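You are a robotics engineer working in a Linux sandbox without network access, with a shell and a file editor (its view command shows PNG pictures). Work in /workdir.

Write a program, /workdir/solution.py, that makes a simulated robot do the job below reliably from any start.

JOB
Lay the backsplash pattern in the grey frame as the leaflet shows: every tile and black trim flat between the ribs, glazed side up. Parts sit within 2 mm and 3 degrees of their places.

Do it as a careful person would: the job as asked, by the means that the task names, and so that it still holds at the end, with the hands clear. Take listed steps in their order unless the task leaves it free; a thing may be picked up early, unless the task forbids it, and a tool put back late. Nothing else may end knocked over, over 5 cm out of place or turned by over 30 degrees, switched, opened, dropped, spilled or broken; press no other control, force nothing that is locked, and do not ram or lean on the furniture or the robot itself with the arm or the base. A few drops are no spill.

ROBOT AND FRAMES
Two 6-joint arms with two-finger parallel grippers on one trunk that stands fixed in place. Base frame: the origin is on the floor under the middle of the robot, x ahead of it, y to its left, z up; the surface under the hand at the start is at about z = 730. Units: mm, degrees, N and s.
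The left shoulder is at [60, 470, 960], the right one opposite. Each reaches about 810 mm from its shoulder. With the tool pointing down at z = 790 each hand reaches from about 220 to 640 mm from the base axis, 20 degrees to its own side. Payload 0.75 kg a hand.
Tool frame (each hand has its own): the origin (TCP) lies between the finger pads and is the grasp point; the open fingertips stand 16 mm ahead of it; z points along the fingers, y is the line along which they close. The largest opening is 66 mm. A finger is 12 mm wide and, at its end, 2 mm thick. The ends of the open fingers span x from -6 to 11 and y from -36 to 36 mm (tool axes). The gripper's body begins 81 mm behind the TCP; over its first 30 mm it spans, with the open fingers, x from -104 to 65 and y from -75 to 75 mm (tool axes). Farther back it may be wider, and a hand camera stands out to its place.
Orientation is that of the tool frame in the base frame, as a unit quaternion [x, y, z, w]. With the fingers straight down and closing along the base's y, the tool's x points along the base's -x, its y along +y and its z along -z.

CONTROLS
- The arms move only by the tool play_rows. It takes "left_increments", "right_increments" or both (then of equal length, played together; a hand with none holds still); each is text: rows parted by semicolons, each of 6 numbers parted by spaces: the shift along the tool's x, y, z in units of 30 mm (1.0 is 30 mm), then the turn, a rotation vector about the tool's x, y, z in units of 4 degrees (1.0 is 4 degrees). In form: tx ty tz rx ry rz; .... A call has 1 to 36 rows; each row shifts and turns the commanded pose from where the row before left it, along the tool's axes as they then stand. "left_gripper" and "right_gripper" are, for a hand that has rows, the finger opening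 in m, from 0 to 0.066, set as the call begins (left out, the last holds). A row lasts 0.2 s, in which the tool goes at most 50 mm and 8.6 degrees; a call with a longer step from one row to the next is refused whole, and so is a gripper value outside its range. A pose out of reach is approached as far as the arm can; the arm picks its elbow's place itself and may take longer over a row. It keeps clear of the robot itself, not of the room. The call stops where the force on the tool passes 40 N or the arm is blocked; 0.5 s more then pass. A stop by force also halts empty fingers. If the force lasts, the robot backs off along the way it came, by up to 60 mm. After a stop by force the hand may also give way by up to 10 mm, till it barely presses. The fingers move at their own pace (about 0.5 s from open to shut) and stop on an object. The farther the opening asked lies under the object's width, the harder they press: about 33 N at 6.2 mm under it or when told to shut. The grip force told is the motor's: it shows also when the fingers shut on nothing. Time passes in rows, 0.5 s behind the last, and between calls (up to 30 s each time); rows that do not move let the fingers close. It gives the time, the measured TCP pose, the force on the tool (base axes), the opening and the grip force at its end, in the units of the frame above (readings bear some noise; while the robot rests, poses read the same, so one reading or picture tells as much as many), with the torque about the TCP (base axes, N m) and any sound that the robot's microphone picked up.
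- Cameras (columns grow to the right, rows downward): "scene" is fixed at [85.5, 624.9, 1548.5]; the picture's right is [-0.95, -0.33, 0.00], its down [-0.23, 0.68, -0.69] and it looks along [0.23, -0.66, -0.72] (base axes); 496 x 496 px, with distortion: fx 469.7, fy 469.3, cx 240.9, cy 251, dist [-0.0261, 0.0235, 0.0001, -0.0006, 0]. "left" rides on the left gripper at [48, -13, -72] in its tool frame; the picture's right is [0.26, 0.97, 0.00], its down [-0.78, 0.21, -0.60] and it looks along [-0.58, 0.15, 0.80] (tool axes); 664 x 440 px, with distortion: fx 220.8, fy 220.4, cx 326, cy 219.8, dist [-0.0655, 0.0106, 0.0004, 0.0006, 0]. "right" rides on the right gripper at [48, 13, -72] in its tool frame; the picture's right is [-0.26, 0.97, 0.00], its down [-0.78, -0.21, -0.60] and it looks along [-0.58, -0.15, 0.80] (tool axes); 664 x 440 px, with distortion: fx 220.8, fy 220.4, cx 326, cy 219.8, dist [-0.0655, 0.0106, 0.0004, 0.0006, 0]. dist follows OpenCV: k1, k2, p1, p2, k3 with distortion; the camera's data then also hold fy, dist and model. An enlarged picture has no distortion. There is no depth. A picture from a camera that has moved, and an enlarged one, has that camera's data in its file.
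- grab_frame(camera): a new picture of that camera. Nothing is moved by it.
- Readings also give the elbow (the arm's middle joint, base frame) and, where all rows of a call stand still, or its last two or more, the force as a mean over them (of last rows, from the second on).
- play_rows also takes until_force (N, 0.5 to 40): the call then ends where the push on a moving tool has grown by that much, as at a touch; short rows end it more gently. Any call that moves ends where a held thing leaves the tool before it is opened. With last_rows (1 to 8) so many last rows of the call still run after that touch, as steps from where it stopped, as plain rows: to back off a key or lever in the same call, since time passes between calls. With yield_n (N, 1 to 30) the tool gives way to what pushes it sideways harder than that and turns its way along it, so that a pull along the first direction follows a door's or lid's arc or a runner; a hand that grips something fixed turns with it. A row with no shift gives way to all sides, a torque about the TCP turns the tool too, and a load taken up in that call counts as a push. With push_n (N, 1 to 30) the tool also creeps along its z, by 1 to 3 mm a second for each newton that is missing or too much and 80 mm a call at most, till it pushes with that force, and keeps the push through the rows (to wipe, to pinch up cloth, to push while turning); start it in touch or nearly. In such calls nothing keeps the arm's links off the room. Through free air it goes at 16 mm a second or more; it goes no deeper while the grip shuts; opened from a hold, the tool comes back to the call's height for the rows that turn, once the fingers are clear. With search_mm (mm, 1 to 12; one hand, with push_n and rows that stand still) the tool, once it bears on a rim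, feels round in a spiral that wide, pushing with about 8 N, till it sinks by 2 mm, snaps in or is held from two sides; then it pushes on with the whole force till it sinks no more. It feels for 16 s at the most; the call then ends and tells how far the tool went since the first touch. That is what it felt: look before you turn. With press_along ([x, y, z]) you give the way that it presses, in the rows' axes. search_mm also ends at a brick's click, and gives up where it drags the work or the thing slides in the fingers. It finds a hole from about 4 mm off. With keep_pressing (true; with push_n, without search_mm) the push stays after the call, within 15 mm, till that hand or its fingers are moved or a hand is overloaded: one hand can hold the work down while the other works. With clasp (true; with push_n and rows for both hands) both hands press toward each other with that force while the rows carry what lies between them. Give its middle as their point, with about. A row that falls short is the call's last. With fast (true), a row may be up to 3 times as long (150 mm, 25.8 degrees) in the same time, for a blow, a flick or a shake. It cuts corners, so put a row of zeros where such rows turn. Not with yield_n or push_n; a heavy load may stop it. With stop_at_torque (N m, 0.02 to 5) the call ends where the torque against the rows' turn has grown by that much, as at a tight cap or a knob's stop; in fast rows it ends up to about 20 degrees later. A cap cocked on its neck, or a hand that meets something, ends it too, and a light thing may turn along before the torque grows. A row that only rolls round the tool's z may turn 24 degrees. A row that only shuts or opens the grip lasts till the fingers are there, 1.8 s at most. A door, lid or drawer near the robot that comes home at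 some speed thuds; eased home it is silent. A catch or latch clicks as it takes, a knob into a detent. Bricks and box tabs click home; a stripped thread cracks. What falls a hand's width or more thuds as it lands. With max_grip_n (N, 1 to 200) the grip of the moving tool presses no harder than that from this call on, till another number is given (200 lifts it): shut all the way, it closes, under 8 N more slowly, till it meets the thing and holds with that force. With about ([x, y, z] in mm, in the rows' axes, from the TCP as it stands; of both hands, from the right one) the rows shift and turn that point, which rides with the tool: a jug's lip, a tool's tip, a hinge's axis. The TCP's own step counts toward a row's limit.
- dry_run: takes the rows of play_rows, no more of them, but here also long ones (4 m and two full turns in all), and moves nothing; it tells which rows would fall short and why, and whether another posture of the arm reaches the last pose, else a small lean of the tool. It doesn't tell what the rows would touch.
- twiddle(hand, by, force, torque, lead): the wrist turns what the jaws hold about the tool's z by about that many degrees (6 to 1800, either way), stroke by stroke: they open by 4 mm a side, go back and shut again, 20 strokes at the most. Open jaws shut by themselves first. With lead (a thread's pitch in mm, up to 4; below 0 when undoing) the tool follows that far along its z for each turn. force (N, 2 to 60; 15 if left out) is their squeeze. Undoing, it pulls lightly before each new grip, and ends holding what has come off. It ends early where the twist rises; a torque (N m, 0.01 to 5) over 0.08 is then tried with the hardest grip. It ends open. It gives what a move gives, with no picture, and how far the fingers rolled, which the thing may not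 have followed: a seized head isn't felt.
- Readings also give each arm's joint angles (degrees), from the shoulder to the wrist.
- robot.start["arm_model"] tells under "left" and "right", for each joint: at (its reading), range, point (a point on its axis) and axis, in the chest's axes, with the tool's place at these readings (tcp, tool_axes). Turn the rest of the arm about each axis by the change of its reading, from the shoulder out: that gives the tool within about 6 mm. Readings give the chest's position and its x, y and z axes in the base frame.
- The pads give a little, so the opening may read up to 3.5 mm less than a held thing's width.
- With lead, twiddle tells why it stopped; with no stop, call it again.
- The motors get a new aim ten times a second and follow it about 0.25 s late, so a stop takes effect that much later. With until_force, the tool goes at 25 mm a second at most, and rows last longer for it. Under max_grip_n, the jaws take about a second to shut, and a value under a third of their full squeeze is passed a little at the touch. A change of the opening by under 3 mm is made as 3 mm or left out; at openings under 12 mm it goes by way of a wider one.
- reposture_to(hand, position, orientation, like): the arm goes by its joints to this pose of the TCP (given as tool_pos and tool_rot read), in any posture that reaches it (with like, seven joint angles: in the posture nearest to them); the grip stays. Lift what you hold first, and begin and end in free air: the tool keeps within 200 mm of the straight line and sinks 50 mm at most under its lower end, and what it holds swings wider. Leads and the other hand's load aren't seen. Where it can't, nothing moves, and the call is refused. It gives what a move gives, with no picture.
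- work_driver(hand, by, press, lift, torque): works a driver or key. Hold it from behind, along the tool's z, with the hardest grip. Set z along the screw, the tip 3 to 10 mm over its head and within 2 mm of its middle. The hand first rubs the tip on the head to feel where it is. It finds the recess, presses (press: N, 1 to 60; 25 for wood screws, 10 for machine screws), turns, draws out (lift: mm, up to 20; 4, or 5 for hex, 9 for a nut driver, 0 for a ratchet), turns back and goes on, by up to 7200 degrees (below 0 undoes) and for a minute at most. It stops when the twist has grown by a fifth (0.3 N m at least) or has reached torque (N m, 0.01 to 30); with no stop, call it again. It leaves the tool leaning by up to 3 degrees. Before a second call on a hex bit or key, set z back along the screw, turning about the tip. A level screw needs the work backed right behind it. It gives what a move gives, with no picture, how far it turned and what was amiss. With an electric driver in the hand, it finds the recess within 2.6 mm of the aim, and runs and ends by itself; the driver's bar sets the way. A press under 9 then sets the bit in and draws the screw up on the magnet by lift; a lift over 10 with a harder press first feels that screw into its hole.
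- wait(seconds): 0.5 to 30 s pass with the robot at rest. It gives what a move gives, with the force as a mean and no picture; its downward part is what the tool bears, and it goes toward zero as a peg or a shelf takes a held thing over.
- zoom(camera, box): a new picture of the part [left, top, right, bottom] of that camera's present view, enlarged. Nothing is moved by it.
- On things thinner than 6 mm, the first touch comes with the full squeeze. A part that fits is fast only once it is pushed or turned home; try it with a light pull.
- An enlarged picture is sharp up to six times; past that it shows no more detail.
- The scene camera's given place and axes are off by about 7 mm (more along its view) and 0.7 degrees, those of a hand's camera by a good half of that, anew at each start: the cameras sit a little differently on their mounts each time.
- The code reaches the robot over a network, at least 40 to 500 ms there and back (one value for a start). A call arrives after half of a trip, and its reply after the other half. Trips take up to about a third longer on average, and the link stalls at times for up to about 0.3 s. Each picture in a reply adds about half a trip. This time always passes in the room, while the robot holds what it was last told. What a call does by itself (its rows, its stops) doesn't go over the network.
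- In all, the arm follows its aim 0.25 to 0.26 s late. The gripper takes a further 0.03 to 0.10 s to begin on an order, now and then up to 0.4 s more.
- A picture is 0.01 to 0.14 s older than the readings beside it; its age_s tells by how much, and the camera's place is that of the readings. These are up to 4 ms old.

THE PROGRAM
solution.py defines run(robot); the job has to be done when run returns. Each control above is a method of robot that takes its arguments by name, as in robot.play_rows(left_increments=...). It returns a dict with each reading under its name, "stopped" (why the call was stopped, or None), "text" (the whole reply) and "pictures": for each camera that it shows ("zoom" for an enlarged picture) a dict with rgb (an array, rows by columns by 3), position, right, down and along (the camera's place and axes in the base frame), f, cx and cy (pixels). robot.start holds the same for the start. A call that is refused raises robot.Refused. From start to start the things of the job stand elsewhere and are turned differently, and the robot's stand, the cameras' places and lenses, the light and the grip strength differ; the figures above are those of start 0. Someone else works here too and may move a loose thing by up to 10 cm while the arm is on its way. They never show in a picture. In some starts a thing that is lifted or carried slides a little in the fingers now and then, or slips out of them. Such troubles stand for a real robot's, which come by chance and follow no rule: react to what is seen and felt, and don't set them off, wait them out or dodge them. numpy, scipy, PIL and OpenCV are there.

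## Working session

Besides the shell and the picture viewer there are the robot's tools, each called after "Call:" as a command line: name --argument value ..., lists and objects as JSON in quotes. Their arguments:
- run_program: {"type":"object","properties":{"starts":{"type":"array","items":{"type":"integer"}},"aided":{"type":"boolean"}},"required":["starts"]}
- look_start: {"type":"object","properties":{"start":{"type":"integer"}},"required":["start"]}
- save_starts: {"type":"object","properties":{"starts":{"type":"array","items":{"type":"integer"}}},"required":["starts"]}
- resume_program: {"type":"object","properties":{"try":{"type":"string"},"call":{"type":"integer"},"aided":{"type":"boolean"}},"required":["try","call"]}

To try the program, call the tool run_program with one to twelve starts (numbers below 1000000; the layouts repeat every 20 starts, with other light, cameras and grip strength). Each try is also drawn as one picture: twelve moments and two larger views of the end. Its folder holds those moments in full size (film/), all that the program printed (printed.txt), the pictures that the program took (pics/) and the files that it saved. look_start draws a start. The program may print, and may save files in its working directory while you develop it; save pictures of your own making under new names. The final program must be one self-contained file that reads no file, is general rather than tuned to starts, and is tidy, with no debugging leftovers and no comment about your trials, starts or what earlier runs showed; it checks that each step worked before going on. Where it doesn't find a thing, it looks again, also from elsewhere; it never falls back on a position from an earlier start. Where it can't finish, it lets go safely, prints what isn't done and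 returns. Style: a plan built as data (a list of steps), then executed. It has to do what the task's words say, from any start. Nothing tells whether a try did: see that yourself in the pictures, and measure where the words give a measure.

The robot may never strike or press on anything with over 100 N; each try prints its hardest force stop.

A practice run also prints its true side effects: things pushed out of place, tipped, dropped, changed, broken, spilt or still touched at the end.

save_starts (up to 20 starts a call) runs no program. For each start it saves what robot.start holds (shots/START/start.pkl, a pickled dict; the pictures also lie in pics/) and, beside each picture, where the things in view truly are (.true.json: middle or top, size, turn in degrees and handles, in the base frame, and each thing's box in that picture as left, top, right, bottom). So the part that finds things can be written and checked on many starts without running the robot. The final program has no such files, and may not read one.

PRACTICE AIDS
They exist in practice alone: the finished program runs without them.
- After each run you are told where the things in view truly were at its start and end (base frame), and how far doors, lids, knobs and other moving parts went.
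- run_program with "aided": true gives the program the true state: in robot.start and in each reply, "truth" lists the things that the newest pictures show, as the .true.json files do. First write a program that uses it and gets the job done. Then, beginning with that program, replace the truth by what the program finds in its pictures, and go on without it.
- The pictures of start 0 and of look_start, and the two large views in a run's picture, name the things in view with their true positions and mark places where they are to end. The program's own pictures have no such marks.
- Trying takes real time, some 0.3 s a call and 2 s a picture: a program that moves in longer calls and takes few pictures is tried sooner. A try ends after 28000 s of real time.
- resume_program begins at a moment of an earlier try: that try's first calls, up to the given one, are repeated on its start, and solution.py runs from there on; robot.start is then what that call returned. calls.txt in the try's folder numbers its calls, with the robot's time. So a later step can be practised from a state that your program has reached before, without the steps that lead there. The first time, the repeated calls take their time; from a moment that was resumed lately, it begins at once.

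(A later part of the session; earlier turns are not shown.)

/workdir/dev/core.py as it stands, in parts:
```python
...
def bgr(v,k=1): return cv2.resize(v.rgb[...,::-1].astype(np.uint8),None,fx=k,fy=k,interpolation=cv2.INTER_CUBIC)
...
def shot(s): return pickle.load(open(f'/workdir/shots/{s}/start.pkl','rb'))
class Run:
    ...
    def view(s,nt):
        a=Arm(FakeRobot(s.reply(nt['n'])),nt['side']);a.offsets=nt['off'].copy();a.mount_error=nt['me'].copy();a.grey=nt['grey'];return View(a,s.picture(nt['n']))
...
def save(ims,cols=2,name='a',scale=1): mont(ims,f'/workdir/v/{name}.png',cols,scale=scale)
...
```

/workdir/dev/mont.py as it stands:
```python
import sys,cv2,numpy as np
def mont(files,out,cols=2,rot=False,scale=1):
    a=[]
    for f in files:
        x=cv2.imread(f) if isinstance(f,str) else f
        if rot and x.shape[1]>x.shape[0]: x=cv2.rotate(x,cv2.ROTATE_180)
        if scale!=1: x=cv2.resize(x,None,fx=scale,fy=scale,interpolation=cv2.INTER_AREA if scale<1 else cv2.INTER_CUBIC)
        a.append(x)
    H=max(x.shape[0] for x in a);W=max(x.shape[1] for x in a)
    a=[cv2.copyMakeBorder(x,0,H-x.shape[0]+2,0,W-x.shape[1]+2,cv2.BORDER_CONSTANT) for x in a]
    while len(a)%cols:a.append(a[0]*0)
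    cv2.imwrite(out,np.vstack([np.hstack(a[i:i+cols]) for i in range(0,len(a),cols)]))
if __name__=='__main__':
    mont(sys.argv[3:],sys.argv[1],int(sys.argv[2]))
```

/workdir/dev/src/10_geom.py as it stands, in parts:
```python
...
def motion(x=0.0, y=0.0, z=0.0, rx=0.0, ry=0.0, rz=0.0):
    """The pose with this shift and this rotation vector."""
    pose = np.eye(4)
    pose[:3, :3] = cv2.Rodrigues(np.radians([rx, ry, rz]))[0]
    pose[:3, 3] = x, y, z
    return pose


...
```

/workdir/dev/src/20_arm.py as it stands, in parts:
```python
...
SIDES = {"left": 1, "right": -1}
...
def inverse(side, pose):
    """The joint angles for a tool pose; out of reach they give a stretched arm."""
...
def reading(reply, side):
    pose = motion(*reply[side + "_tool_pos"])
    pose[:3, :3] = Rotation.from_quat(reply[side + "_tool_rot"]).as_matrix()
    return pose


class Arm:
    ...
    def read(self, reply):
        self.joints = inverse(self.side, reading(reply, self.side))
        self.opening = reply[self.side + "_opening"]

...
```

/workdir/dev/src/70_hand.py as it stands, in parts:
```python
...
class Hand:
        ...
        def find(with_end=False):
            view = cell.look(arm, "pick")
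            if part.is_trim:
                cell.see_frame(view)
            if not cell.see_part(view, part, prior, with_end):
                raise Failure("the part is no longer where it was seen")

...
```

```bash
cd /workdir/dev; cat > dig.py <<'E'
import sys,glob,re
for d in sorted(glob.glob(f'/workdir/runs/{int(sys.argv[1]):03d}_start{sys.argv[2] if len(sys.argv)>2 else "*"}')):
    L=open(d+'/printed.txt').read().split('\n');print('==',d.split('/')[-1],[l for l in L if l.startswith('calls')])
    step=''
    for l in L:
        if l.startswith('   STEP'): step=re.sub(r'Grip\(lean=(.*), offset=(.*), roll=(.*), room=(.*?)\)',r'\1/\2/\3',l[8:]).replace('np.float64','').replace('array','').replace(' tile at row ',' r').replace(', column ','c')[:90]
        elif 'NOT SEATED' in l: print('  ',step,'=> NOT SEATED',seat)
        elif l.startswith('   SEAT'): seat=l[l.index('['):][:100]
        elif l and not l.startswith(('   ','checkpoint','calls')): print('  ',step,'=>',l[l.find(':')+1:][:70] if not l.startswith('Could') else l[:90])
E
python3 dig.py 17
```

```text
== 017_start1 ['calls 643 real s 1001 robot s 824.4']
   green long r2c6 right 0/0/0.0 call 537 (([ 1, -1]), 13, (0.0)) =>  the part is no longer where it was seen
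   green long r2c6 right 0/0/0.0 call 537 (([ 1, -1]), 13, (0.0)) => Could not lay the green long tile at row 2, column 6: there is no such part within reach. 
== 017_start10 ['calls 669 real s 1033 robot s 877.8']
   green long r2c6 right 0/0/0.0 call 560 (([ 1, -1]), 13, (0.0)) =>  the fingers did not get hold of the part
   green long r2c6 right 0/0/0.0 call 560 (([ 1, -1]), 13, (0.0)) => Could not lay the green long tile at row 2, column 6: there is no such part within reach. 
== 017_start13 ['calls 1003 real s 1708 robot s 1574.6']
   blue square r1c1 right 8/0/0.0 call 31 None =>  the right arm stopped on its way: stopped in row 1 (right hand): the 
   blue square r1c4 left 35/0/0.0 call 197 (([-1,  1]), 21, (0.0)) =>  the left arm stopped on its way: stopped in row 13 (left hand): the h
   blue square r1c6 right 31/0/0.0 call 313 (([-1, -1]), 13, (0.0)) =>  the right arm stopped on its way: stopped in row 5 (right hand): the 
   green long r3c1 left 0/0/0.0 call 474 (([1, 1]), 13, (0.0)) =>  the fingers did not get hold of the part
   far trim left 16/-110/0.0 call 757 (([ 1, -1]), 22, (-90.00000000000001)) =>  the fingers did not get hold of the part
   far trim left 8/-110/0.0 call 780 (([ 1, -1]), 22, (-90.00000000000001)) =>  the fingers did not get hold of the part
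   far trim left 22/-110/0.0 call 803 (([ 1, -1]), 22, (-90.00000000000001)) =>  the left arm stopped on its way: stopped in row 6 (left hand): the he
   far trim left 22/-110/0.0 call 902 (([ 1, -1]), 22, (-90.00000000000001)) =>  the left arm stopped on its way: stopped in row 7 (left hand): the he
   far trim left 22/-110/0.0 call 902 (([ 1, -1]), 22, (-90.00000000000001)) => Could not lay the far trim: there is no such part within reach. Not done: lay the far trim
== 017_start2 ['calls 522 real s 825 robot s 799.4']
   green long r2c3 left 0/0/0.0 call 261 (([1, 1]), 10, (0.0)) =>  the left arm stopped on its way: stopped in row 9 (left hand): the he
   yellow square r3c2 right 0/0/0.0 call 330 None =>  the right arm stopped on its way: stopped in row 17 (right hand): the
   yellow square r3c2 left 8/0/0.0 call 348 (([1, 1]), 13, (0.0)) =>  the left arm stopped on its way: stopped in row 4 (left hand): the fo
   yellow square r3c2 left 16/0/0.0 call 376 (([1, 1]), 13, (0.0)) =>  the fingers did not get hold of the part
   yellow square r3c2 left 8/0/0.0 call 400 (([1, 1]), 13, (0.0)) =>  the fingers did not get hold of the part
   yellow square r3c2 left 0/0/0.0 call 424 (([1, 1]), 13, (0.0)) =>  the fingers did not get hold of the part
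   yellow square r3c2 left 22/0/0.0 call 448 (([1, 1]), 13, (0.0)) =>  the fingers did not get hold of the part
   yellow square r3c2 left 0/0/0.0 call 472 (([1, 1]), 13, (0.0)) =>  the fingers did not get hold of the part
   yellow square r3c2 left 27/0/0.0 call 496 (([1, 1]), 13, (0.0)) =>  the fingers did not get hold of the part
   yellow square r3c2 left 27/0/0.0 call 496 (([1, 1]), 13, (0.0)) => Could not lay the yellow square tile at row 3, column 2: the fingers did not get hold of t
== 017_start3 ['calls 797 real s 1494 robot s 1161.2']
   far trim left 8/0/0.0 call 482 (([ 1, -1]), 12, (-90.00000000000001)) => NOT SEATED [0.46 0.47 2.51] [ 0.46  0.46 -2.16  0.1  -0.12 -0.  ] 
   far trim right 35/-110/0.0 call 511 (([1, 1]), 12, (90.0)) =>  the fingers did not get hold of the part
   left trim left 0/0/0.0 call 588 (([ 1, -1]), 12, (0.0)) => NOT SEATED [3.91 1.06 5.54] [ 3.9   0.91  5.36 -0.05 -0.1   0.09] 
   left trim left 0/0/0.0 call 625 (([ 1, -1]), 12, (0.0)) => NOT SEATED [3.53 1.2  5.05] [ 3.52  1.1   4.83 -0.05 -0.13  0.06] 
   left trim left 0/0/0.0 call 653 (([ 1, -1]), 12, (0.0)) => NOT SEATED [4.22 1.72 6.56] [ 4.19  1.31  6.33 -0.03 -0.14  0.25] 
   left trim left 0/0/0.0 call 677 (([ 1, -1]), 12, (0.0)) => NOT SEATED [2.9  1.18 4.26] [ 2.89  1.05  3.92 -0.04 -0.2   0.08] 
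   left trim left 0/0/0.0 call 712 (([ 1, -1]), 12, (0.0)) => NOT SEATED [3.75 1.16 5.48] [ 3.73  0.92  5.21 -0.06 -0.15  0.14] 
   left trim left 0/0/0.0 call 736 (([ 1, -1]), 12, (0.0)) => NOT SEATED [3.23 0.96 4.91] [ 3.23  0.96  4.56 -0.05 -0.21 -0.  ] 
   left trim left 0/0/0.0 call 773 (([ 1, -1]), 12, (0.0)) => NOT SEATED [4.02 1.61 6.41] [ 3.99  1.21  6.06 -0.05 -0.21  0.24] 
   left trim left 0/0/0.0 call 773 (([ 1, -1]), 12, (0.0)) => Could not lay the left trim: it does not lie flat. Not done: lay the left trim, lay the ri
== 017_start4 ['calls 610 real s 989 robot s 854.0']
   white square r1c2 right 22/0/0.0 call 74 None =>  the fingers did not get hold of the part
   green long r2c3 left 8/0/0.0 call 352 (([1, 1]), 10, (0.0)) =>  the fingers did not get hold of the part
   yellow square r3c2 left 0/0/0.0 call 447 (([1, 1]), 13, (0.0)) =>  the fingers did not get hold of the part
   green long r3c4 left 22/0/0.0 call 581 (([ 1, -1]), 13, (0.0)) => NOT SEATED [2.54 2.97 9.26] [ 2.14 -2.23  5.25 -6.28 -1.88 -0.85] TRUE [ 2. -3.  5.] yaw -1 tilt 8 frame [554.0
   green long r3c4 left 22/0/0.0 call 581 (([ 1, -1]), 13, (0.0)) => Could not lay the green long tile at row 3, column 4: there is no such part within reach. 
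```

```bash
cd /workdir/dev; sed -n '/STEP far trim/,$p' ../runs/017_start13/printed.txt | grep -v 'found' | cut -c1-150 | head -70
```

```text
   STEP far trim left Grip(lean=16, offset=-110, roll=0.0, room=14.0) call 757 (array([ 1, -1]), 22, np.float64(-90.00000000000001))
   frame left 572 593 moved [-1.58  0.71 -1.04  0.1  -0.01 -0.06]
   part 209 223 moved [ 0.16 -0.18 -0.04  0.   -0.   -0.25] 158.0
   frame left 488 510 moved [-0.7  -0.41 -0.41  0.   -0.03 -0.07]
   part 217 238 moved [ 0.71  0.05 -0.1  -0.   -0.   -0.02] 314.0
   frame left 383 427 moved [-0.15 -0.16 -0.19 -0.01 -0.05 -0.01]
   part 215 238 moved [-0.07  0.19 -0.15 -0.   -0.01  0.03] 473.0
   grasp miss [-6.38  3.14 -3.11 -0.57 -0.96  0.4 ]
far trim: the fingers did not get hold of the part
   frame left 1456 1467 moved [ 1.24  0.58  0.5  -0.09  0.01  0.2 ]
   survey missing {} 20
   STEP far trim left Grip(lean=8, offset=-110, roll=0.0, room=14.0) call 780 (array([ 1, -1]), 22, np.float64(-90.00000000000001))
   frame left 523 546 moved [-0.63 -0.08  0.05 -0.01 -0.07 -0.01]
   part 219 235 moved [ 1.38 -0.04 -0.06  0.   -0.   -0.12] 143.0
   frame left 443 468 moved [-0.23 -0.13  0.07 -0.04 -0.05 -0.03]
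   part 219 238 moved [ 0.46  0.18 -0.11 -0.   -0.01 -0.01] 244.0
   frame left 348 364 moved [-0.43 -0.06 -0.12 -0.01  0.01 -0.02]
   part 213 238 moved [-0.09 -0.21 -0.14 -0.   -0.01 -0.02] 365.0
   grasp miss [-3.11  5.44 -2.55 -0.82 -0.69  0.18]
far trim: the fingers did not get hold of the part
   frame left 1474 1479 moved [ 0.36  0.44  0.13 -0.06  0.05  0.13]
   survey missing {} 20
   STEP far trim left Grip(lean=22, offset=-110, roll=0.0, room=14.0) call 803 (array([ 1, -1]), 22, np.float64(-90.00000000000001))
   frame left 573 613 moved [-0.2   0.07  0.29 -0.02 -0.02  0.04]
   part 222 238 moved [-0.07 -0.26 -0.07  0.   -0.01 -0.15] 194.0
   frame left 489 510 moved [-0.35 -0.29 -0.1  -0.03  0.02 -0.02]
   part 215 238 moved [ 0.43 -0.08 -0.12 -0.   -0.01 -0.01] 405.0
   frame left 402 433 moved [-0.09 -0.21 -0.15  0.   -0.07 -0.03]
   part 201 238 moved [-0.22  0.16 -0.14 -0.   -0.01 -0.  ] 534.0
   grasp miss [-1.7   1.06  0.24  0.09 -0.04  0.02]
   held 34 62 moved [ 1.5  -0.34 -0.05 -0.19 -0.13 -0.14] 13.3
   [stopped] stopped in row 6 (left hand): the held thing left the tool; the commanded pose is now the measured one
far trim: the left arm stopped on its way: stopped in row 6 (left hand): the held thing left the tool; the commanded pose is now the measured one
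   frame left 1480 1486 moved [ 0.8   0.16  0.16 -0.09  0.02  0.07]
   survey missing {('black', 'long trim'): 1} 19
   STEP far trim left Grip(lean=22, offset=-110, roll=0.0, room=14.0) call 902 (array([ 1, -1]), 22, np.float64(-90.00000000000001))
   frame left 491 506 moved [-0.29 -0.07  0.32 -0.08  0.04  0.  ]
   part 232 238 moved [-1.32  0.04 -0.11 -0.    0.01 -0.01] 151.0
   frame left 401 445 moved [-0.12 -0.18  0.14 -0.07  0.11  0.02]
   part 230 238 moved [ 0.64 -0.14 -0.11 -0.    0.01 -0.07] 329.0
   frame left 299 328 moved [-0.24 -0.35  0.18 -0.15  0.06 -0.01]
   part 207 238 moved [-0.23 -0.25 -0.19 -0.    0.01 -0.03] 473.0
   grasp miss [-1.13  0.12 -0.12  0.02  0.12  0.06]
   held 46 61 moved [ 0.86 -1.96 -0.29 -0.35 -0.59 -0.78] 13.3
   [stopped] stopped in row 7 (left hand): the held thing left the tool; the commanded pose is now the measured one
far trim: the left arm stopped on its way: stopped in row 7 (left hand): the held thing left the tool; the commanded pose is now the measured one
   frame left 1397 1463 moved [ 0.45 -0.07 -0.08 -0.07  0.11  0.05]
   survey missing {('black', 'long trim'): 2} 19
Could not lay the far trim: there is no such part within reach. Not done: lay the far trim, lay the left trim, lay the right trim, lay the near trim, 
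calls 1003 real s 1708 robot s 1574.6
```

View /workdir/runs/017_start13/film.png

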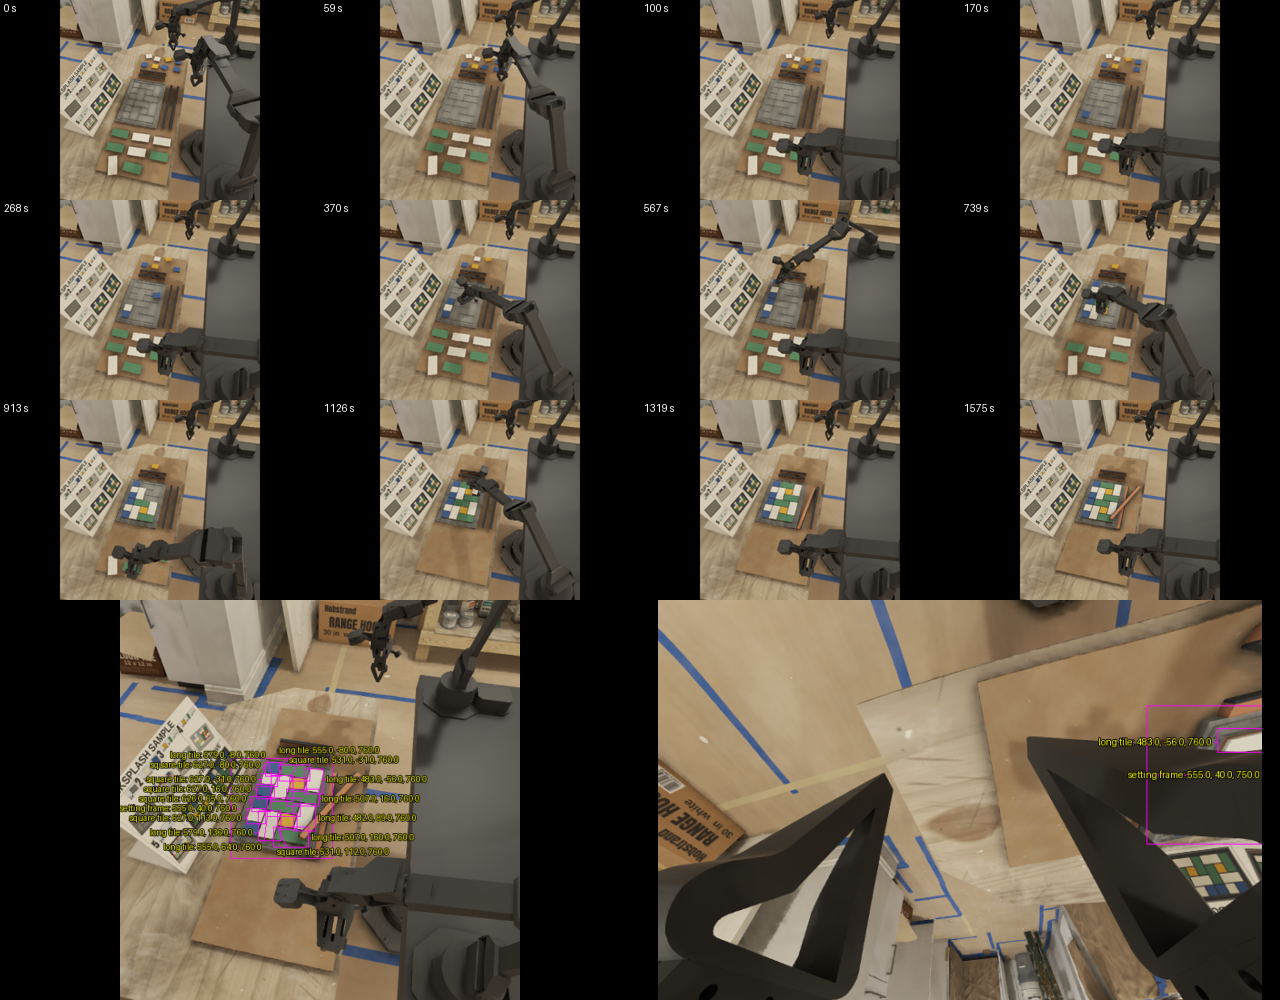

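```bash
cd /workdir/dev; cat > q30.py <<'E'
from core import *
r=Run(17,13)
ims=[]
for nt in r.notes:
    if nt['n']>803 and nt['tag']=='lifted':
        print(nt['n'])
        prev=[x for x in r.notes if x['n']<nt['n']][-1]
        ims+=[bgr(r.view(prev)),bgr(r.view(nt))]
        for i in range(nt['n']-4,nt['n']+3):
            n,kw,rep,_=r.log[i]
            if 'left_tool_pos' in rep: print(i,n,len(kw.get('left_increments','').split(';')),rep['left_tool_pos'],rep['left_ft_force'],rep['left_wrist_torque'],rep['left_opening'],rep['left_finger_force'],rep['time_s'],rep['stopped'] and rep['text'][:0],[l for l in rep['text'].split('\n') if 'sound' in l or 'heard' in l])
save(ims,2)
E
python3 q30.py
```

```text
815
811 play_rows 2 [400.0, 151.2, 788.9] [1.8, -1.7, -4.4] [-0.08, -0.13, 0.1] 28.1 0.0 1227.3 None []
812 play_rows 2 [402.2, 151.7, 781.8] [-2.7, 2.5, 1.3] [0.02, 0.14, -0.03] 28.1 0.0 1228.6 None []
813 play_rows 1 [402.7, 151.2, 781.8] [-1.8, 2.1, 3.5] [0.18, 0.12, -0.13] 13.3 33.6 1230.0 None []
814 play_rows 1 [405.7, 148.2, 807.6] [0.1, 0.7, -6.3] [0.06, -0.08, 0.1] 13.3 32.8 1231.1 None []
816 play_rows 8 [549.2, 124.6, 839.3] [2.4, -0.4, -0.6] [-0.03, 0.12, 0.0] 0.0 25.6 1234.5  []
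817 play_rows 1 [549.2, 124.6, 839.2] [0.3, -0.6, -0.6] [-0.01, -0.03, 0.01] 23.9 0.0 1235.8 None []
912
909 play_rows 3 [357.0, 152.0, 781.8] [-0.7, 0.2, 3.5] [0.05, 0.09, -0.13] 27.7 0.2 1400.2 None []
910 play_rows 1 [357.3, 152.0, 781.7] [1.8, -0.4, 5.8] [0.17, 0.06, -0.14] 13.3 32.6 1401.5 None []
911 play_rows 1 [357.8, 150.5, 804.8] [0.2, 0.2, -6.5] [0.01, -0.05, 0.07] 13.3 33.4 1402.6 None []
913 play_rows 9 [535.2, 123.7, 836.7] [2.3, -2.7, -0.3] [0.02, 0.0, 0.02] 0.0 25.7 1406.1  []
914 play_rows 1 [535.1, 123.7, 836.6] [1.7, -1.6, 0.2] [-0.01, 0.0, 0.0] 23.9 0.1 1407.5 None []
```

View /workdir/v/a.png

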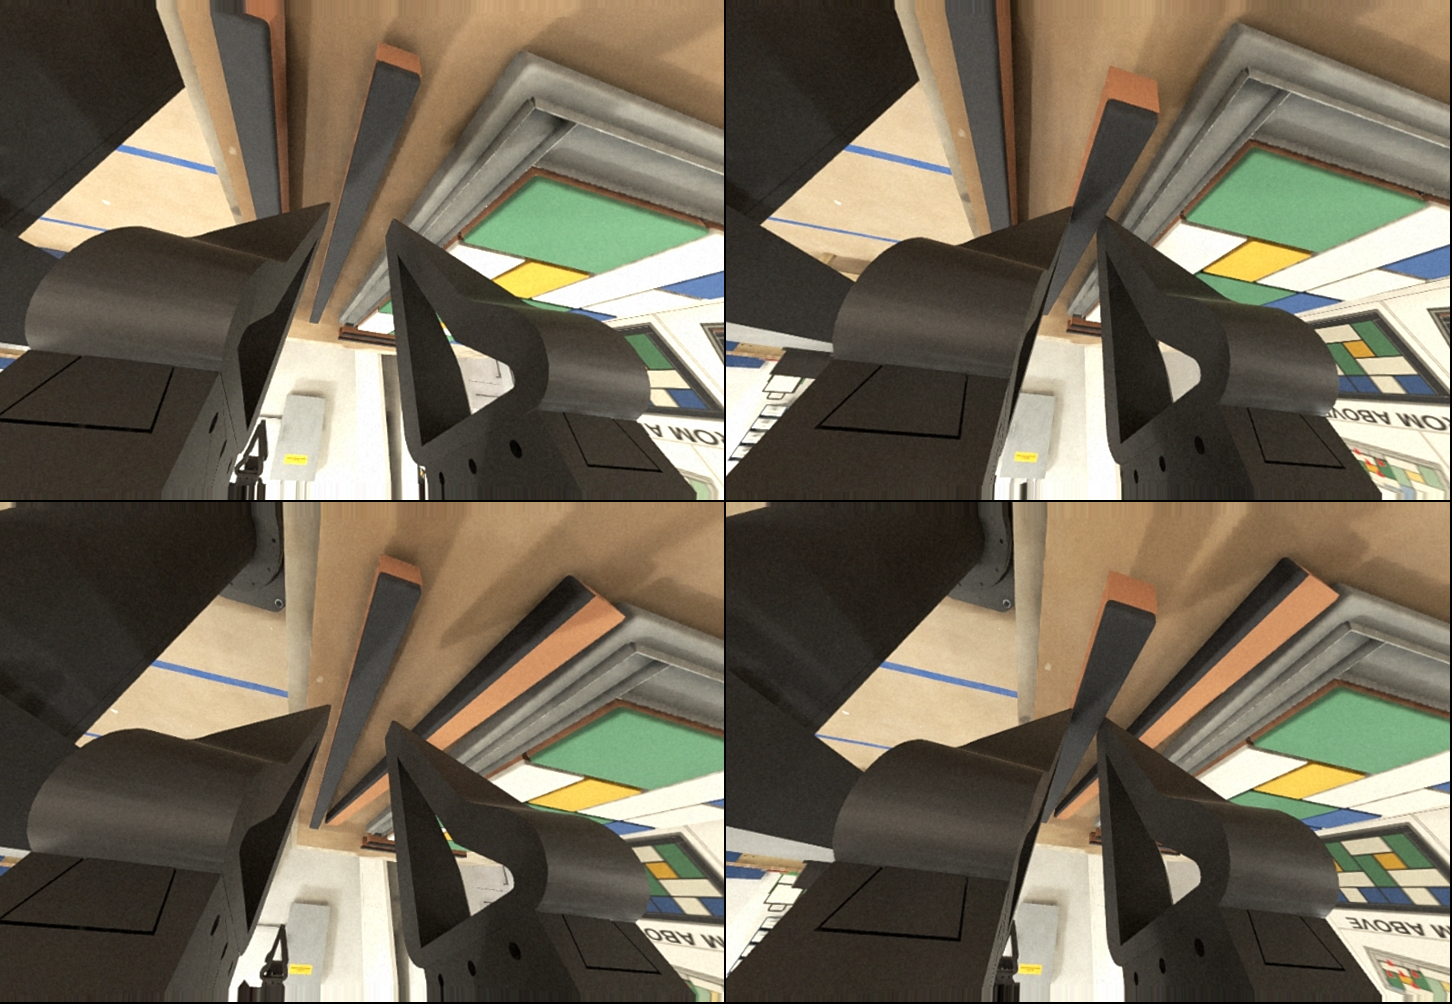

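```bash
cd /workdir/dev; f(){ grep -v 'found\|checkpoint' ../runs/017_start$1/printed.txt | sed -n "/$2/,\$p" | cut -c1-150 | head -$3; echo; }; f 2 'STEP yellow square.*call 330' 28; f 10 'STEP green long tile at row 2, column 6' 16; f 1 'STEP green long tile at row 2, column 6' 14; grep -B4 'did not get hold' ../runs/017_start4/printed.txt ../runs/017_start13/printed.txt ../runs/017_start3/printed.txt | grep 'miss\|STEP' | cut -c20-150
```

```text
   STEP yellow square tile at row 3, column 2 right Grip(lean=0, offset=0, roll=0.0, room=14.0) call 330 None
   part 84 84 moved [ 0.44 -2.89 -1.35  0.11 -0.11  0.12] 274.0
   part 84 84 moved [ 0.57 -0.14  0.09  0.12 -0.11 -0.03] 348.0
   grasp miss [-0.59  1.94  0.56 -0.25 -0.31 -0.05]
   held 64 64 moved [-0.41  0.17  0.66  0.1   0.36  0.16] 43.9
   [stopped] stopped in row 17 (right hand): the held thing left the tool; the commanded pose is now the measured one
yellow square tile at row 3, column 2: the right arm stopped on its way: stopped in row 17 (right hand): the held thing left the tool; the commanded p
   frame left 920 1003 moved [-0.01 -1.01  0.35  0.01  0.03 -0.05]
   survey missing {} 20
   STEP yellow square tile at row 3, column 2 left Grip(lean=8, offset=0, roll=0.0, room=14.0) call 348 (array([1, 1]), 13, np.float64(0.0))
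   part 84 84 moved [ 6.39 -0.06 -2.08 -0.08 -0.55 -0.42] 202.0
   part 84 84 moved [ 1.23 -0.65 -0.33  0.01  0.16 -0.02] 258.0
   grasp miss [-0.13  0.09  1.09  0.15 -0.63  0.08]
   held 66 66 moved [ 0.21  0.15  3.69  0.35 -0.83 -0.44] 43.9
   [stopped] stopped in row 4 (left hand): the force on the tool passed its limit at 40 N (the readings are from after the stop); the commanded pose i
yellow square tile at row 3, column 2: the left arm stopped on its way: stopped in row 4 (left hand): the force on the tool passed its limit at 40 N (
   frame left 689 728 moved [ 3.66 -3.49  0.4   0.08 -0.04 -0.15]
   survey missing {} 20
   STEP yellow square tile at row 3, column 2 left Grip(lean=16, offset=0, roll=0.0, room=14.0) call 376 (array([1, 1]), 13, np.float64(0.0))
   part 84 84 moved [-0.25  0.07  0.26 -0.07 -0.13 -0.02] 375.0
   part 84 84 moved [ 0.17 -0.51  0.04  0.08  0.39  0.09] 413.0
   [stopped] stopped in row 3 (left hand): the force on the tool passed its limit at 40 N (the readings are from after the stop); the commanded pose i
   grasp miss [ 4.56 21.9  10.12 -3.87  0.33 -0.76]
yellow square tile at row 3, column 2: the fingers did not get hold of the part
   frame left 935 1028 moved [-5.22  4.52  0.02  0.04  0.03 -0.38]
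   survey missing {} 20
   STEP yellow square tile at row 3, column 2 left Grip(lean=8, offset=0, roll=0.0, room=14.0) call 400 (array([1, 1]), 13, np.float64(0.0))
   part 71 71 moved [ 5.64  1.39 -2.88 -0.62 -0.97 -0.41] 199.0

   STEP green long tile at row 2, column 6 left Grip(lean=0, offset=0, roll=0.0, room=14.0) call 543 None
   part 132 132 moved [ 0.79  1.07 -0.47 -0.08  0.14 -0.03] 384.0
   part 132 132 moved [-0.08  0.3   0.34 -0.16  0.03 -0.01] 593.0
   grasp miss [0.52 0.19 0.59 0.02 0.05 0.25]
   held 114 114 moved [ 0.28  0.12 -0.54  0.01 -0.03  0.24] 44.2
   held 93 114 moved [ 0.06 -0.   -0.04 -0.13 -0.03 -0.  ] 44.2
   frame left 471 471 moved [-0.07 -0.23 -0.5  -0.01 -0.08 -0.03]
   STEP green long tile at row 2, column 6 right Grip(lean=0, offset=0, roll=0.0, room=14.0) call 560 (array([ 1, -1]), 13, np.float64(0.0))
   part 97 132 moved [-0.63  2.92  0.13 -0.03  0.22 -0.1 ] 392.0
   part 95 132 moved [-0.06 -0.16 -0.11  0.01  0.09 -0.01] 569.0
   grasp miss [ 1.28  1.42  3.17 -0.65  0.26  0.03]
green long tile at row 2, column 6: the fingers did not get hold of the part
   frame left 1318 1418 moved [-0.6  -1.5   1.   -0.1   0.1  -0.02]
   survey missing {('green', 'long'): 1} 19
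Could not lay the green long tile at row 2, column 6: there is no such part within reach. Not done: lay the green long tile at row 2, column 6, lay th
calls 669 real s 1033 robot s 877.8

   STEP green long tile at row 2, column 6 left Grip(lean=8, offset=0, roll=0.0, room=14.0) call 522 None
   part 132 132 moved [-0.54  1.7  -1.77 -0.03  0.26 -0.53] 364.0
   part 132 132 moved [-0.16  0.14  0.23 -0.09 -0.12 -0.05] 492.0
   grasp miss [ 0.54 -0.71  0.26  0.21 -0.05 -0.17]
   held 112 112 moved [ 0.63 -0.01 -0.62  0.17 -0.09 -0.15] 44.1
   held 58 112 moved [ 0.01 -0.03  0.04 -0.25  0.12 -0.05] 44.1
   frame left 564 565 moved [ 0.05 -0.07 -0.13 -0.    0.08  0.01]
   STEP green long tile at row 2, column 6 right Grip(lean=0, offset=0, roll=0.0, room=14.0) call 537 (array([ 1, -1]), 13, np.float64(0.0))
   part 77 132 moved [ 1.89 -0.1  -0.21 -0.02  0.12  0.1 ] 270.0
   part 69 132 moved [-0.5   0.13 -0.05  0.03  0.08  0.02] 372.0
green long tile at row 2, column 6: the part is no longer where it was seen
   frame right 1232 1371 moved [-0.16 -0.27 -0.11 -0.16  0.09  0.05]
   survey missing {('green', 'long'): 1} 19
Could not lay the green long tile at row 2, column 6: there is no such part within reach. Not done: lay the green long tile at row 2, column 6, lay th

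printed.txt-   STEP white square tile at row 1, column 2 right Grip(lean=22, offset=0, roll=0.0, room=14.0) call 74 None
printed.txt-   grasp miss [-4.32 -2.46 -1.91 -0.19 -0.57  0.23]
printed.txt-   STEP green long tile at row 2, column 3 left Grip(lean=8, offset=0, roll=0.0, room=14.0) call 352 (array([1, 1]), 10
printed.txt-   grasp miss [-2.06 -1.39 -2.48  0.15 -0.6  -0.12]
printed.txt-   STEP yellow square tile at row 3, column 2 left Grip(lean=0, offset=0, roll=0.0, room=14.0) call 447 (array([1, 1]),
printed.txt-   grasp miss [-2.35  0.87 -5.93 -0.39 -0.59  0.18]
/printed.txt-   STEP green long tile at row 3, column 1 left Grip(lean=0, offset=0, roll=0.0, room=14.0) call 474 (array([1, 1]), 1
/printed.txt-   grasp miss [ 1.54 -1.97  2.64  0.46  0.22 -0.08]
/printed.txt-   grasp miss [-6.38  3.14 -3.11 -0.57 -0.96  0.4 ]
/printed.txt-   grasp miss [-3.11  5.44 -2.55 -0.82 -0.69  0.18]
printed.txt-   grasp miss [-1.41 -0.03 -2.57 -0.   -0.03 -0.1 ]
```

```bash
cd /workdir/dev; cat > tr.py <<'E'
from core import *
r=Run(int(sys.argv[1]),int(sys.argv[2]));a,b=int(sys.argv[3]),int(sys.argv[4])
cmd={h:reading(shot(0) if 'left_tool_pos' not in r.log[0][2] else r.log[0][2],h) for h in SIDES}
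for i,(n,kw,rep,_) in enumerate(r.log):
    if n=='reposture_to':
        cmd[kw['hand']]=motion(*kw['position']);cmd[kw['hand']][:3,:3]=Rotation.from_quat(kw['orientation']).as_matrix()
    for h in SIDES:
        if n=='play_rows' and h+'_increments' in kw:
            rows=kw[h+'_increments'].split(';')
            for row in rows: cmd[h]=cmd[h]@motion(*np.array(row.split(),float)*[30,30,30,4,4,4])
            T=reading(rep,h)
            if a<=i<=b: print(i,h[0],len(rows),'pos',T[:3,3].round(1),'cmd-',(cmd[h]-T)[:3,3].round(1),'q',inverse(h,T).round(1),'lead',(inverse(h,cmd[h])-inverse(h,T)).round(1),'F',np.round(rep[h+'_ft_force']).astype(int),rep[h+'_opening'],(rep['stopped'] or '')[:20], 'SHORT' if 'short' in rep['text'].split('truth')[0][:400] else '')
            if rep['stopped']: cmd[h]=T
E
python3 tr.py 17 2 348 400 | cut -c1-190; python3 -c "
from core import *
r=Run(17,2)
for i in range(348,400):
    if r.log[i][2].get('stopped'): print(i,r.log[i][2]['text'][:700],'\n')
"
```

```text
349 r 14 pos [ 344.4 -446.9  934.2] cmd- [-0.2 -0.5 -3.6] q [  6.4  -9.  125.1  -2.9  62.8   7.8] lead [ 0.6  0.8  0.  -1.1  0.   1.3] F [0 1 3] 65.9  
350 l 15 pos [403.1 -47.  806.5] cmd- [ 3.5 -1.2  3.2] q [-58.   65.9  28.8   5.   78.7 -42.6] lead [ 0.3  0.2 -0.9 -0.3  0.   0. ] F [-6 11  2] 59.0  
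352 l 1 pos [417.1 -58.1 818.1] cmd- [ -2.3   5.7 -23.9] q [-57.4  68.3  22.    4.9  79.1 -41.5] lead [ 0.2  0.6  3.1 -0.3 -2.  -0.1] F [-14  24   6] 59.0  
354 l 6 pos [413.5 -53.3 782.9] cmd- [ 1.1  1.6 -5.4] q [-57.5  69.3  26.6   5.   75.1 -41.9] lead [ 0.3  1.9 -2.8 -0.4  1.7  0. ] F [-1  1  4] 59.0  
355 l 1 pos [414.8 -54.6 791. ] cmd- [ -0.2   2.9 -13.5] q [-57.4  69.   25.6   4.9  75.9 -41.7] lead [ 0.2  2.1 -1.8 -0.4  0.9 -0.1] F [-15  22   5] 43.9  
356 l 2 pos [417.9 -59.  835.8] cmd- [ 0.5  3.  -6.4] q [-57.4  67.5  20.4   4.9  81.  -41.4] lead [ 0.3 -0.5  2.1 -0.2 -1.   0.2] F [-5  7  4] 43.9  
358 l 8 pos [412.8 -23.8 775.9] cmd- [ 20.2 189.8  22.3] q [-55.6  62.9  40.5   3.6  70.7 -42.2] lead [ 20.  -31.1  57.5 -17.7 -31.7  13.8] F [-8 11  0] 43.9 stopped in row 4 (le 
359 l 4 pos [410.6 -58.  806.2] cmd- [ 5.   5.4 -8.6] q [-58.   68.6  23.6   5.1  78.3 -41.5] lead [ 0.7  0.6  0.5 -0.2 -0.5 -0.1] F [-4  6  5] 43.9  
360 l 3 pos [413.2 -58.5 795.5] cmd- [  3.1   6.8 -13.8] q [-57.8  68.9  25.    5.1  76.  -41.6] lead [ 0.7  0.9  0.6 -0.4 -0.4 -0.2] F [-4  7  5] 43.9  
361 l 1 pos [413.2 -58.2 797.2] cmd- [  3.1   6.5 -15.5] q [-57.8  68.7  25.3   5.1  76.  -41.7] lead [ 0.7  1.2  0.4 -0.4 -0.5 -0.1] F [-6 10  1] 52.9  
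362 l 3 pos [416.4 -61.5 856. ] cmd- [  1.9   8.3 -31.7] q [-57.7  66.8  18.    5.1  83.1 -41. ] lead [ 0.6  2.   1.7 -0.2 -1.1 -0. ] F [-13  20   9] 52.9  
363 l 8 pos [416.7 -62.8 862.1] cmd- [  5.2 162.8 120.9] q [-57.8  67.1  16.3   5.1  84.  -41.1] lead [ 12.4 -35.5  42.5  -5.9   2.9  -5. ] F [ 2 -2  0] 65.9  
365 l 18 pos [409.8 -92.6 824.2] cmd- [-64.6 529.6 111.3] q [-60.   68.6  21.5   6.6  72.1 -40.9] lead [ 53.9 -78.3 104.   -7.3 -10.4  34.2] F [-15  26   8] 65.9  
366 r 13 pos [ 370.1 -124.7  997.4] cmd- [ 5.9 97.1 10.1] q [51.3 18.9 76.7 -7.6 81.2 54.3] lead [  6.3  21.1 -36.9  -1.   16.2   5. ] F [-5 -7 -3] 65.9  
368 l 35 pos [415.1 -89.3 819.6] cmd- [-70.2 527.8 115.9] q [-59.5  68.9  21.9   6.9  71.5 -40.5] lead [ 53.7 -78.8 103.9  -7.6 -10.1  33.9] F [-6 10  8] 65.9  
369 r 6 pos [ 372.1 -123.7  990.2] cmd- [ 7.6 96.1 11.5] q [49.6 22.1 73.  -3.7 85.2 51.8] lead [  6.1  23.5 -42.7  -0.6  19.3   6.2] F [-6 -7 -3] 65.9  
371 l 35 pos [414.8 -87.8 815.8] cmd- [-70.4 527.8 118.4] q [-59.5  68.6  23.    6.8  70.9 -40.6] lead [ 53.9 -78.6 103.   -7.6  -9.8  34.2] F [-16  28   6] 65.9  
372 r 6 pos [ 425.7 -120.9  979.4] cmd- [ 7.8 96.2 11.1] q [ 49.4  23.4  74.6 -15.5  73.   54.4] lead [  6.2  21.9 -39.7  -1.3  18.4   2.5] F [-6 -8 -2] 65.9  
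374 r 13 pos [ 345.2 -539.1  925.4] cmd- [-2.7 91.8 10.1] q [-11.8  -6.9 124.7  -3.1  60.8 -11.2] lead [19.2 -1.9 -0.1 -1.4  3.5 21. ] F [ 0 -1  2] 65.9  
375 l 28 pos [417.4 -91.3 824.9] cmd- [-37.5 192.1 186.1] q [-59.4  68.5  21.9   6.8  70.9 -40.6] lead [ 10.8 -43.9  43.1  -7.8  16.8  -9.2] F [-8 12  9] 65.9  
377 r 6 pos [ 348.5 -539.3  915.5] cmd- [-2.9 93.  16.5] q [-11.1  -4.  123.7  -4.   61.   -9.8] lead [19.  -3.2  0.1 -0.9  3.5 20.4] F [ 6 -1 -1] 65.9  
378 l 11 pos [417.  -89.9 814.2] cmd- [  0.3  43.8 -11. ] q [-59.5  68.7  23.5   7.   69.5 -40.6] lead [ 0.9 -7.5 16.4  4.1 -2.1 -8.5] F [-14  24   6] 58.8  
380 l 2 pos [ 418.1 -100.9  827.5] cmd- [  1.4  50.7 -24. ] q [-59.5  68.8  21.3   5.8  68.7 -39. ] lead [  0.9  -8.5  20.5   5.6  -4.3 -10.8] F [-16  26   8] 58.8  
382 l 12 pos [ 417.  -109.7  839.4] cmd- [  3.3  59.3 -49.1] q [-59.6  68.   21.2   4.7  67.1 -37.2] lead [  1.1  -6.   19.8   6.9  -3.4 -12.9] F [-16  27   8] 58.8  
383 l 13 pos [ 415.  -129.1  878.5] cmd- [  6.1  79.1 -77.1] q [-59.7  68.8  13.6   1.2  68.3 -32. ] lead [  1.1  -7.8  27.2  10.5  -3.5 -18.2] F [-11  17  11] 58.8  
384 l 22 pos [ 395.1 -160.8  895.2] cmd- [  23.4  116.6 -124.5] q [-59.9  68.3  14.1  -8.5  62.2 -19.2] lead [  1.4  -4.6  27.2  20.6   1.5 -31.4] F [ 1 -3 -2] 58.8  
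385 l 29 pos [ 393.8 -159.1  928.9] cmd- [  28.6  110.4 -139.9] q [-59.7  61.1  22.9  -9.7  58.3 -18.4] lead [  1.2   1.6  16.9  22.    6.5 -32.3] F [-2  3  0] 58.8  
386 l 34 pos [ 397.4 -159.4  915. ] cmd- [  24.1  113.9 -138.7] q [-59.7  63.7  19.9  -8.7  59.3 -19.4] lead [  1.2  -0.1  20.4  21.3   5.  -31.9] F [-5  9  1] 58.8  
387 l 31 pos [ 398.4 -155.8  922.4] cmd- [  23.   112.3 -138.7] q [-59.6  61.4  23.2  -8.3  58.2 -19.6] lead [  1.1   1.5  17.1  21.1   7.1 -31.7] F [-7 11 -2] 58.8  
388 l 33 pos [ 398.4 -158.   903.3] cmd- [  22.1  117.7 -132.2] q [-59.8  64.5  20.2  -7.7  59.1 -19.5] lead [  1.3  -0.7  20.7  20.8   5.7 -32. ] F [ 3 -6  1] 58.8  
389 l 29 pos [ 397.1 -153.9  918.2] cmd- [  23.7  115.1 -137.7] q [-59.9  61.5  23.3  -7.3  59.  -19.6] lead [  1.3   1.3  17.7  20.7   7.  -31.7] F [-7 12 -2] 58.8  
390 l 32 pos [ 401.5 -157.   909.1] cmd- [  18.7  120.7 -141. ] q [-59.8  64.7  18.8  -6.8  59.9 -19.8] lead [  1.3  -0.9  22.6  20.5   5.2 -31.7] F [-4 10  1] 58.8  
391 l 30 pos [ 383.9 -161.1  874.4] cmd- [ 36.6 126.2 -96.8] q [-59.7  62.5  30.  -14.3  52.4  -9. ] lead [  1.1   0.4  11.5  28.2  13.8 -42.3] F [ 5 -7  0] 58.8 stopped in row 3 (le 
392 l 24 pos [416.3 -34.9 774.1] cmd- [ 4.1  0.2 -4.5] q [-58.8  62.2  43.6  14.   64.7 -51.9] lead [ 0.3  1.4 -1.9  0.   0.7  0.4] F [-7 13  2] 59.0  
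393 l 1 pos [416.8 -35.4 773.6] cmd- [ 3.6  0.7 -4. ] q [-58.9  62.8  42.5  14.   65.5 -51.8] lead [ 0.3  0.8 -0.8  0.  -0.1  0.3] F [-8 13  2] 52.9  
394 l 3 pos [412.2 -23.6 801.8] cmd- [ 6.1 -2.3 15. ] q [-58.9  58.8  44.8  14.4  69.5 -51.7] lead [ 0.4 -1.  -0.8  0.   0.2  0.6] F [  6 -10  -4] 52.9  
395 r 6 pos [ 348.1 -538.2  922.4] cmd- [-3.4 93.2 17.9] q [-11.3  -5.6 124.   -3.5  61.  -10.4] lead [19.4 -3.5  0.1 -1.5  3.5 21.2] F [ 6 -1 -1] 65.9  
396 l 7 pos [419.8 111.2 969.6] cmd- [ 1.  -0.   6.9] q [-45.1  32.2  60.2   0.4  88.1 -46.7] lead [ 0.1 -0.6 -0.4 -0.2  0.1  0.5] F [  9 -10   0] 65.9  
398 l 12 pos [330.4 440.1 925.6] cmd- [3.6 1.5 0.2] q [ -5.6 -10.4 128.4  -1.1  61.3  -6.1] lead [-0.3  0.2 -0.2  1.  -0.6 -0.7] F [6 0 1] 65.9  
399 r 16 pos [ 388.5 -152.9 1008.3] cmd- [ 7.4 93.3 12.2] q [45.7 20.2 72.4 -4.  88.2 48.7] lead [  6.7  21.  -37.7  -0.9  16.8   6.8] F [-7 -6 -4] 65.9  
358 time_s: 500.0
left_tool_pos: [412.8, -23.8, 775.9]
left_tool_rot: [0.125, 0.99, -0.019, 0.057]
left_ft_force: [-7.6, 11.0, -0.1]
left_wrist_torque: [-0.07, -0.02, 0.04]
left_opening: 43.9
left_finger_force: 27.8
left_joint angles: [55.6, 63.0, 0.0, 40.4, -3.5, 70.7, 42.1]
left_elbow: [225.9, 227.0, 1042.9]
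right_tool_pos: [343.1, -447.0, 932.6]
right_tool_rot: [0.001, 1.0, -0.021, 0.01]
right_ft_force: [-3.5, -1.1, -0.7]
right_wrist_torque: [-0.02, -0.2, 0.02]
right_opening: 65.9
right_finger_force: 0.2
right_joint angles: [6.4, -8.9, 0.0, 125.3, -2.8, 62.9, 7.7]
right_elbow: [71.8, -469.0, 1266.0]
left joints allow a turn about the tool's z of: [210.0, -130.0]
chest position: [-0.0, 0.1, 96 

391 time_s: 578.8
left_tool_pos: [383.9, -161.1, 874.4]
left_tool_rot: [0.366, 0.873, -0.265, 0.181]
left_ft_force: [4.8, -7.1, -0.4]
left_wrist_torque: [-0.18, 0.0, 0.03]
left_opening: 58.8
left_finger_force: 0.1
left_joint angles: [59.7, 62.5, 0.0, 29.9, 14.2, 52.5, 9.1]
left_elbow: [208.0, 216.0, 1046.2]
right_tool_pos: [346.2, -538.3, 916.6]
right_tool_rot: [-0.007, 0.999, -0.03, -0.012]
right_ft_force: [2.1, -0.4, 0.5]
right_wrist_torque: [0.07, 0.15, -0.03]
right_opening: 65.9
right_finger_force: 0.1
right_joint angles: [-11.0, -4.5, 0.0, 124.1, -4.1, 61.2, -9.8]
right_elbow: [94.9, -477.0, 1263.9]
left joints allow a turn about the tool's z of: [180.0, -160.0]
chest position: [-0.0, 0.1,  
```

```bash
cd /workdir/dev; python3 -c "
from core import *
r=Run(17,2)
for i in (350,352,354,355,356,358,362,363,365,366,368):
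    rep=r.log[i][2];t=rep['text'].split('\n')
    print(i,[l[:300] for l in t if not l.startswith(('left_','right_','chest','time','truth','left joints','right joints'))], [k for k in rep if not k.startswith(('left_','right_'))] if i==350 else '')
print(r.log[0][2]['arm_model']['left'])
"
```

```text
350 [] ['stopped', 'text', 'time_s', "left joints allow a turn about the tool's z of", 'chest position', 'chest axes', 'truth', 'pictures']
352 [] 
354 [] 
355 [] 
356 [] 
358 ['stops so far: 1, the hardest at 40 N', 'stopped in row 4 (left hand): the force on the tool passed its limit at 40 N (the readings are from after the stop); the commanded pose is now the measured one'] 
362 ['stops so far: 1, the hardest at 40 N'] 
363 ['left hand out of reach, approached as far as the arm can: row 1 (row 1: the arm is stretched; short by 0.0 mm and 4.0 degrees)', 'stops so far: 1, the hardest at 40 N'] 
365 ['left hand out of reach, approached as far as the arm can: row 3 (row 3: joint 2 at its end (1 is at the shoulder); short by 43.0 mm and 5.0 degrees)', 'stops so far: 1, the hardest at 40 N'] 
366 ['right hand out of reach, approached as far as the arm can: row 10 (row 10: the arm would meet the other arm; short by 18.0 mm and 0.0 degrees)', 'stops so far: 1, the hardest at 40 N'] 
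368 ['left hand out of reach, approached as far as the arm can: row 1 (row 1: joint 2 at its end (1 is at the shoulder); short by 42.0 mm and 4.0 degrees)', 'stops so far: 1, the hardest at 40 N'] 
{'at': [50.86, 10.61, 0.0, 81.72, -0.01, 88.6, 50.62], 'range': [[-175.0, 175.0], [-104.0, 70.0], [0.0, 0.0], [2.0, 178.0], [-175.0, 175.0], [-105.0, 126.0], [-175.0, 175.0]], 'point': [[60.0, 470.0, -48.0], [60.0, 470.0, 0.0], [60.0, 470.0, 0.0], [131.8, 381.7, 283.9], [258.0, 226.8, 275.8], [321.0, 149.3, 271.7], [320.0, 150.6, 167.0]], 'axis': [[0.0, 0.0, -1.0], [0.7756, 0.6312, 0.0], [0.0, 0.0, 0.0], [0.7756, 0.6312, 0.0], [-0.6307, 0.775, 0.0407], [0.7756, 0.6312, 0.0001], [0.0101, -0.0126, 0.9999]], 'slides': [False, False, False, False, False, False, False], 'tcp': [319.1, 151.8, 72.0], 'tool_axes': [[-1.0, 0.0033, 0.0094], [0.0034, 0.9999, 0.0126], [-0.0093, 0.0126, -0.9999]]}
```

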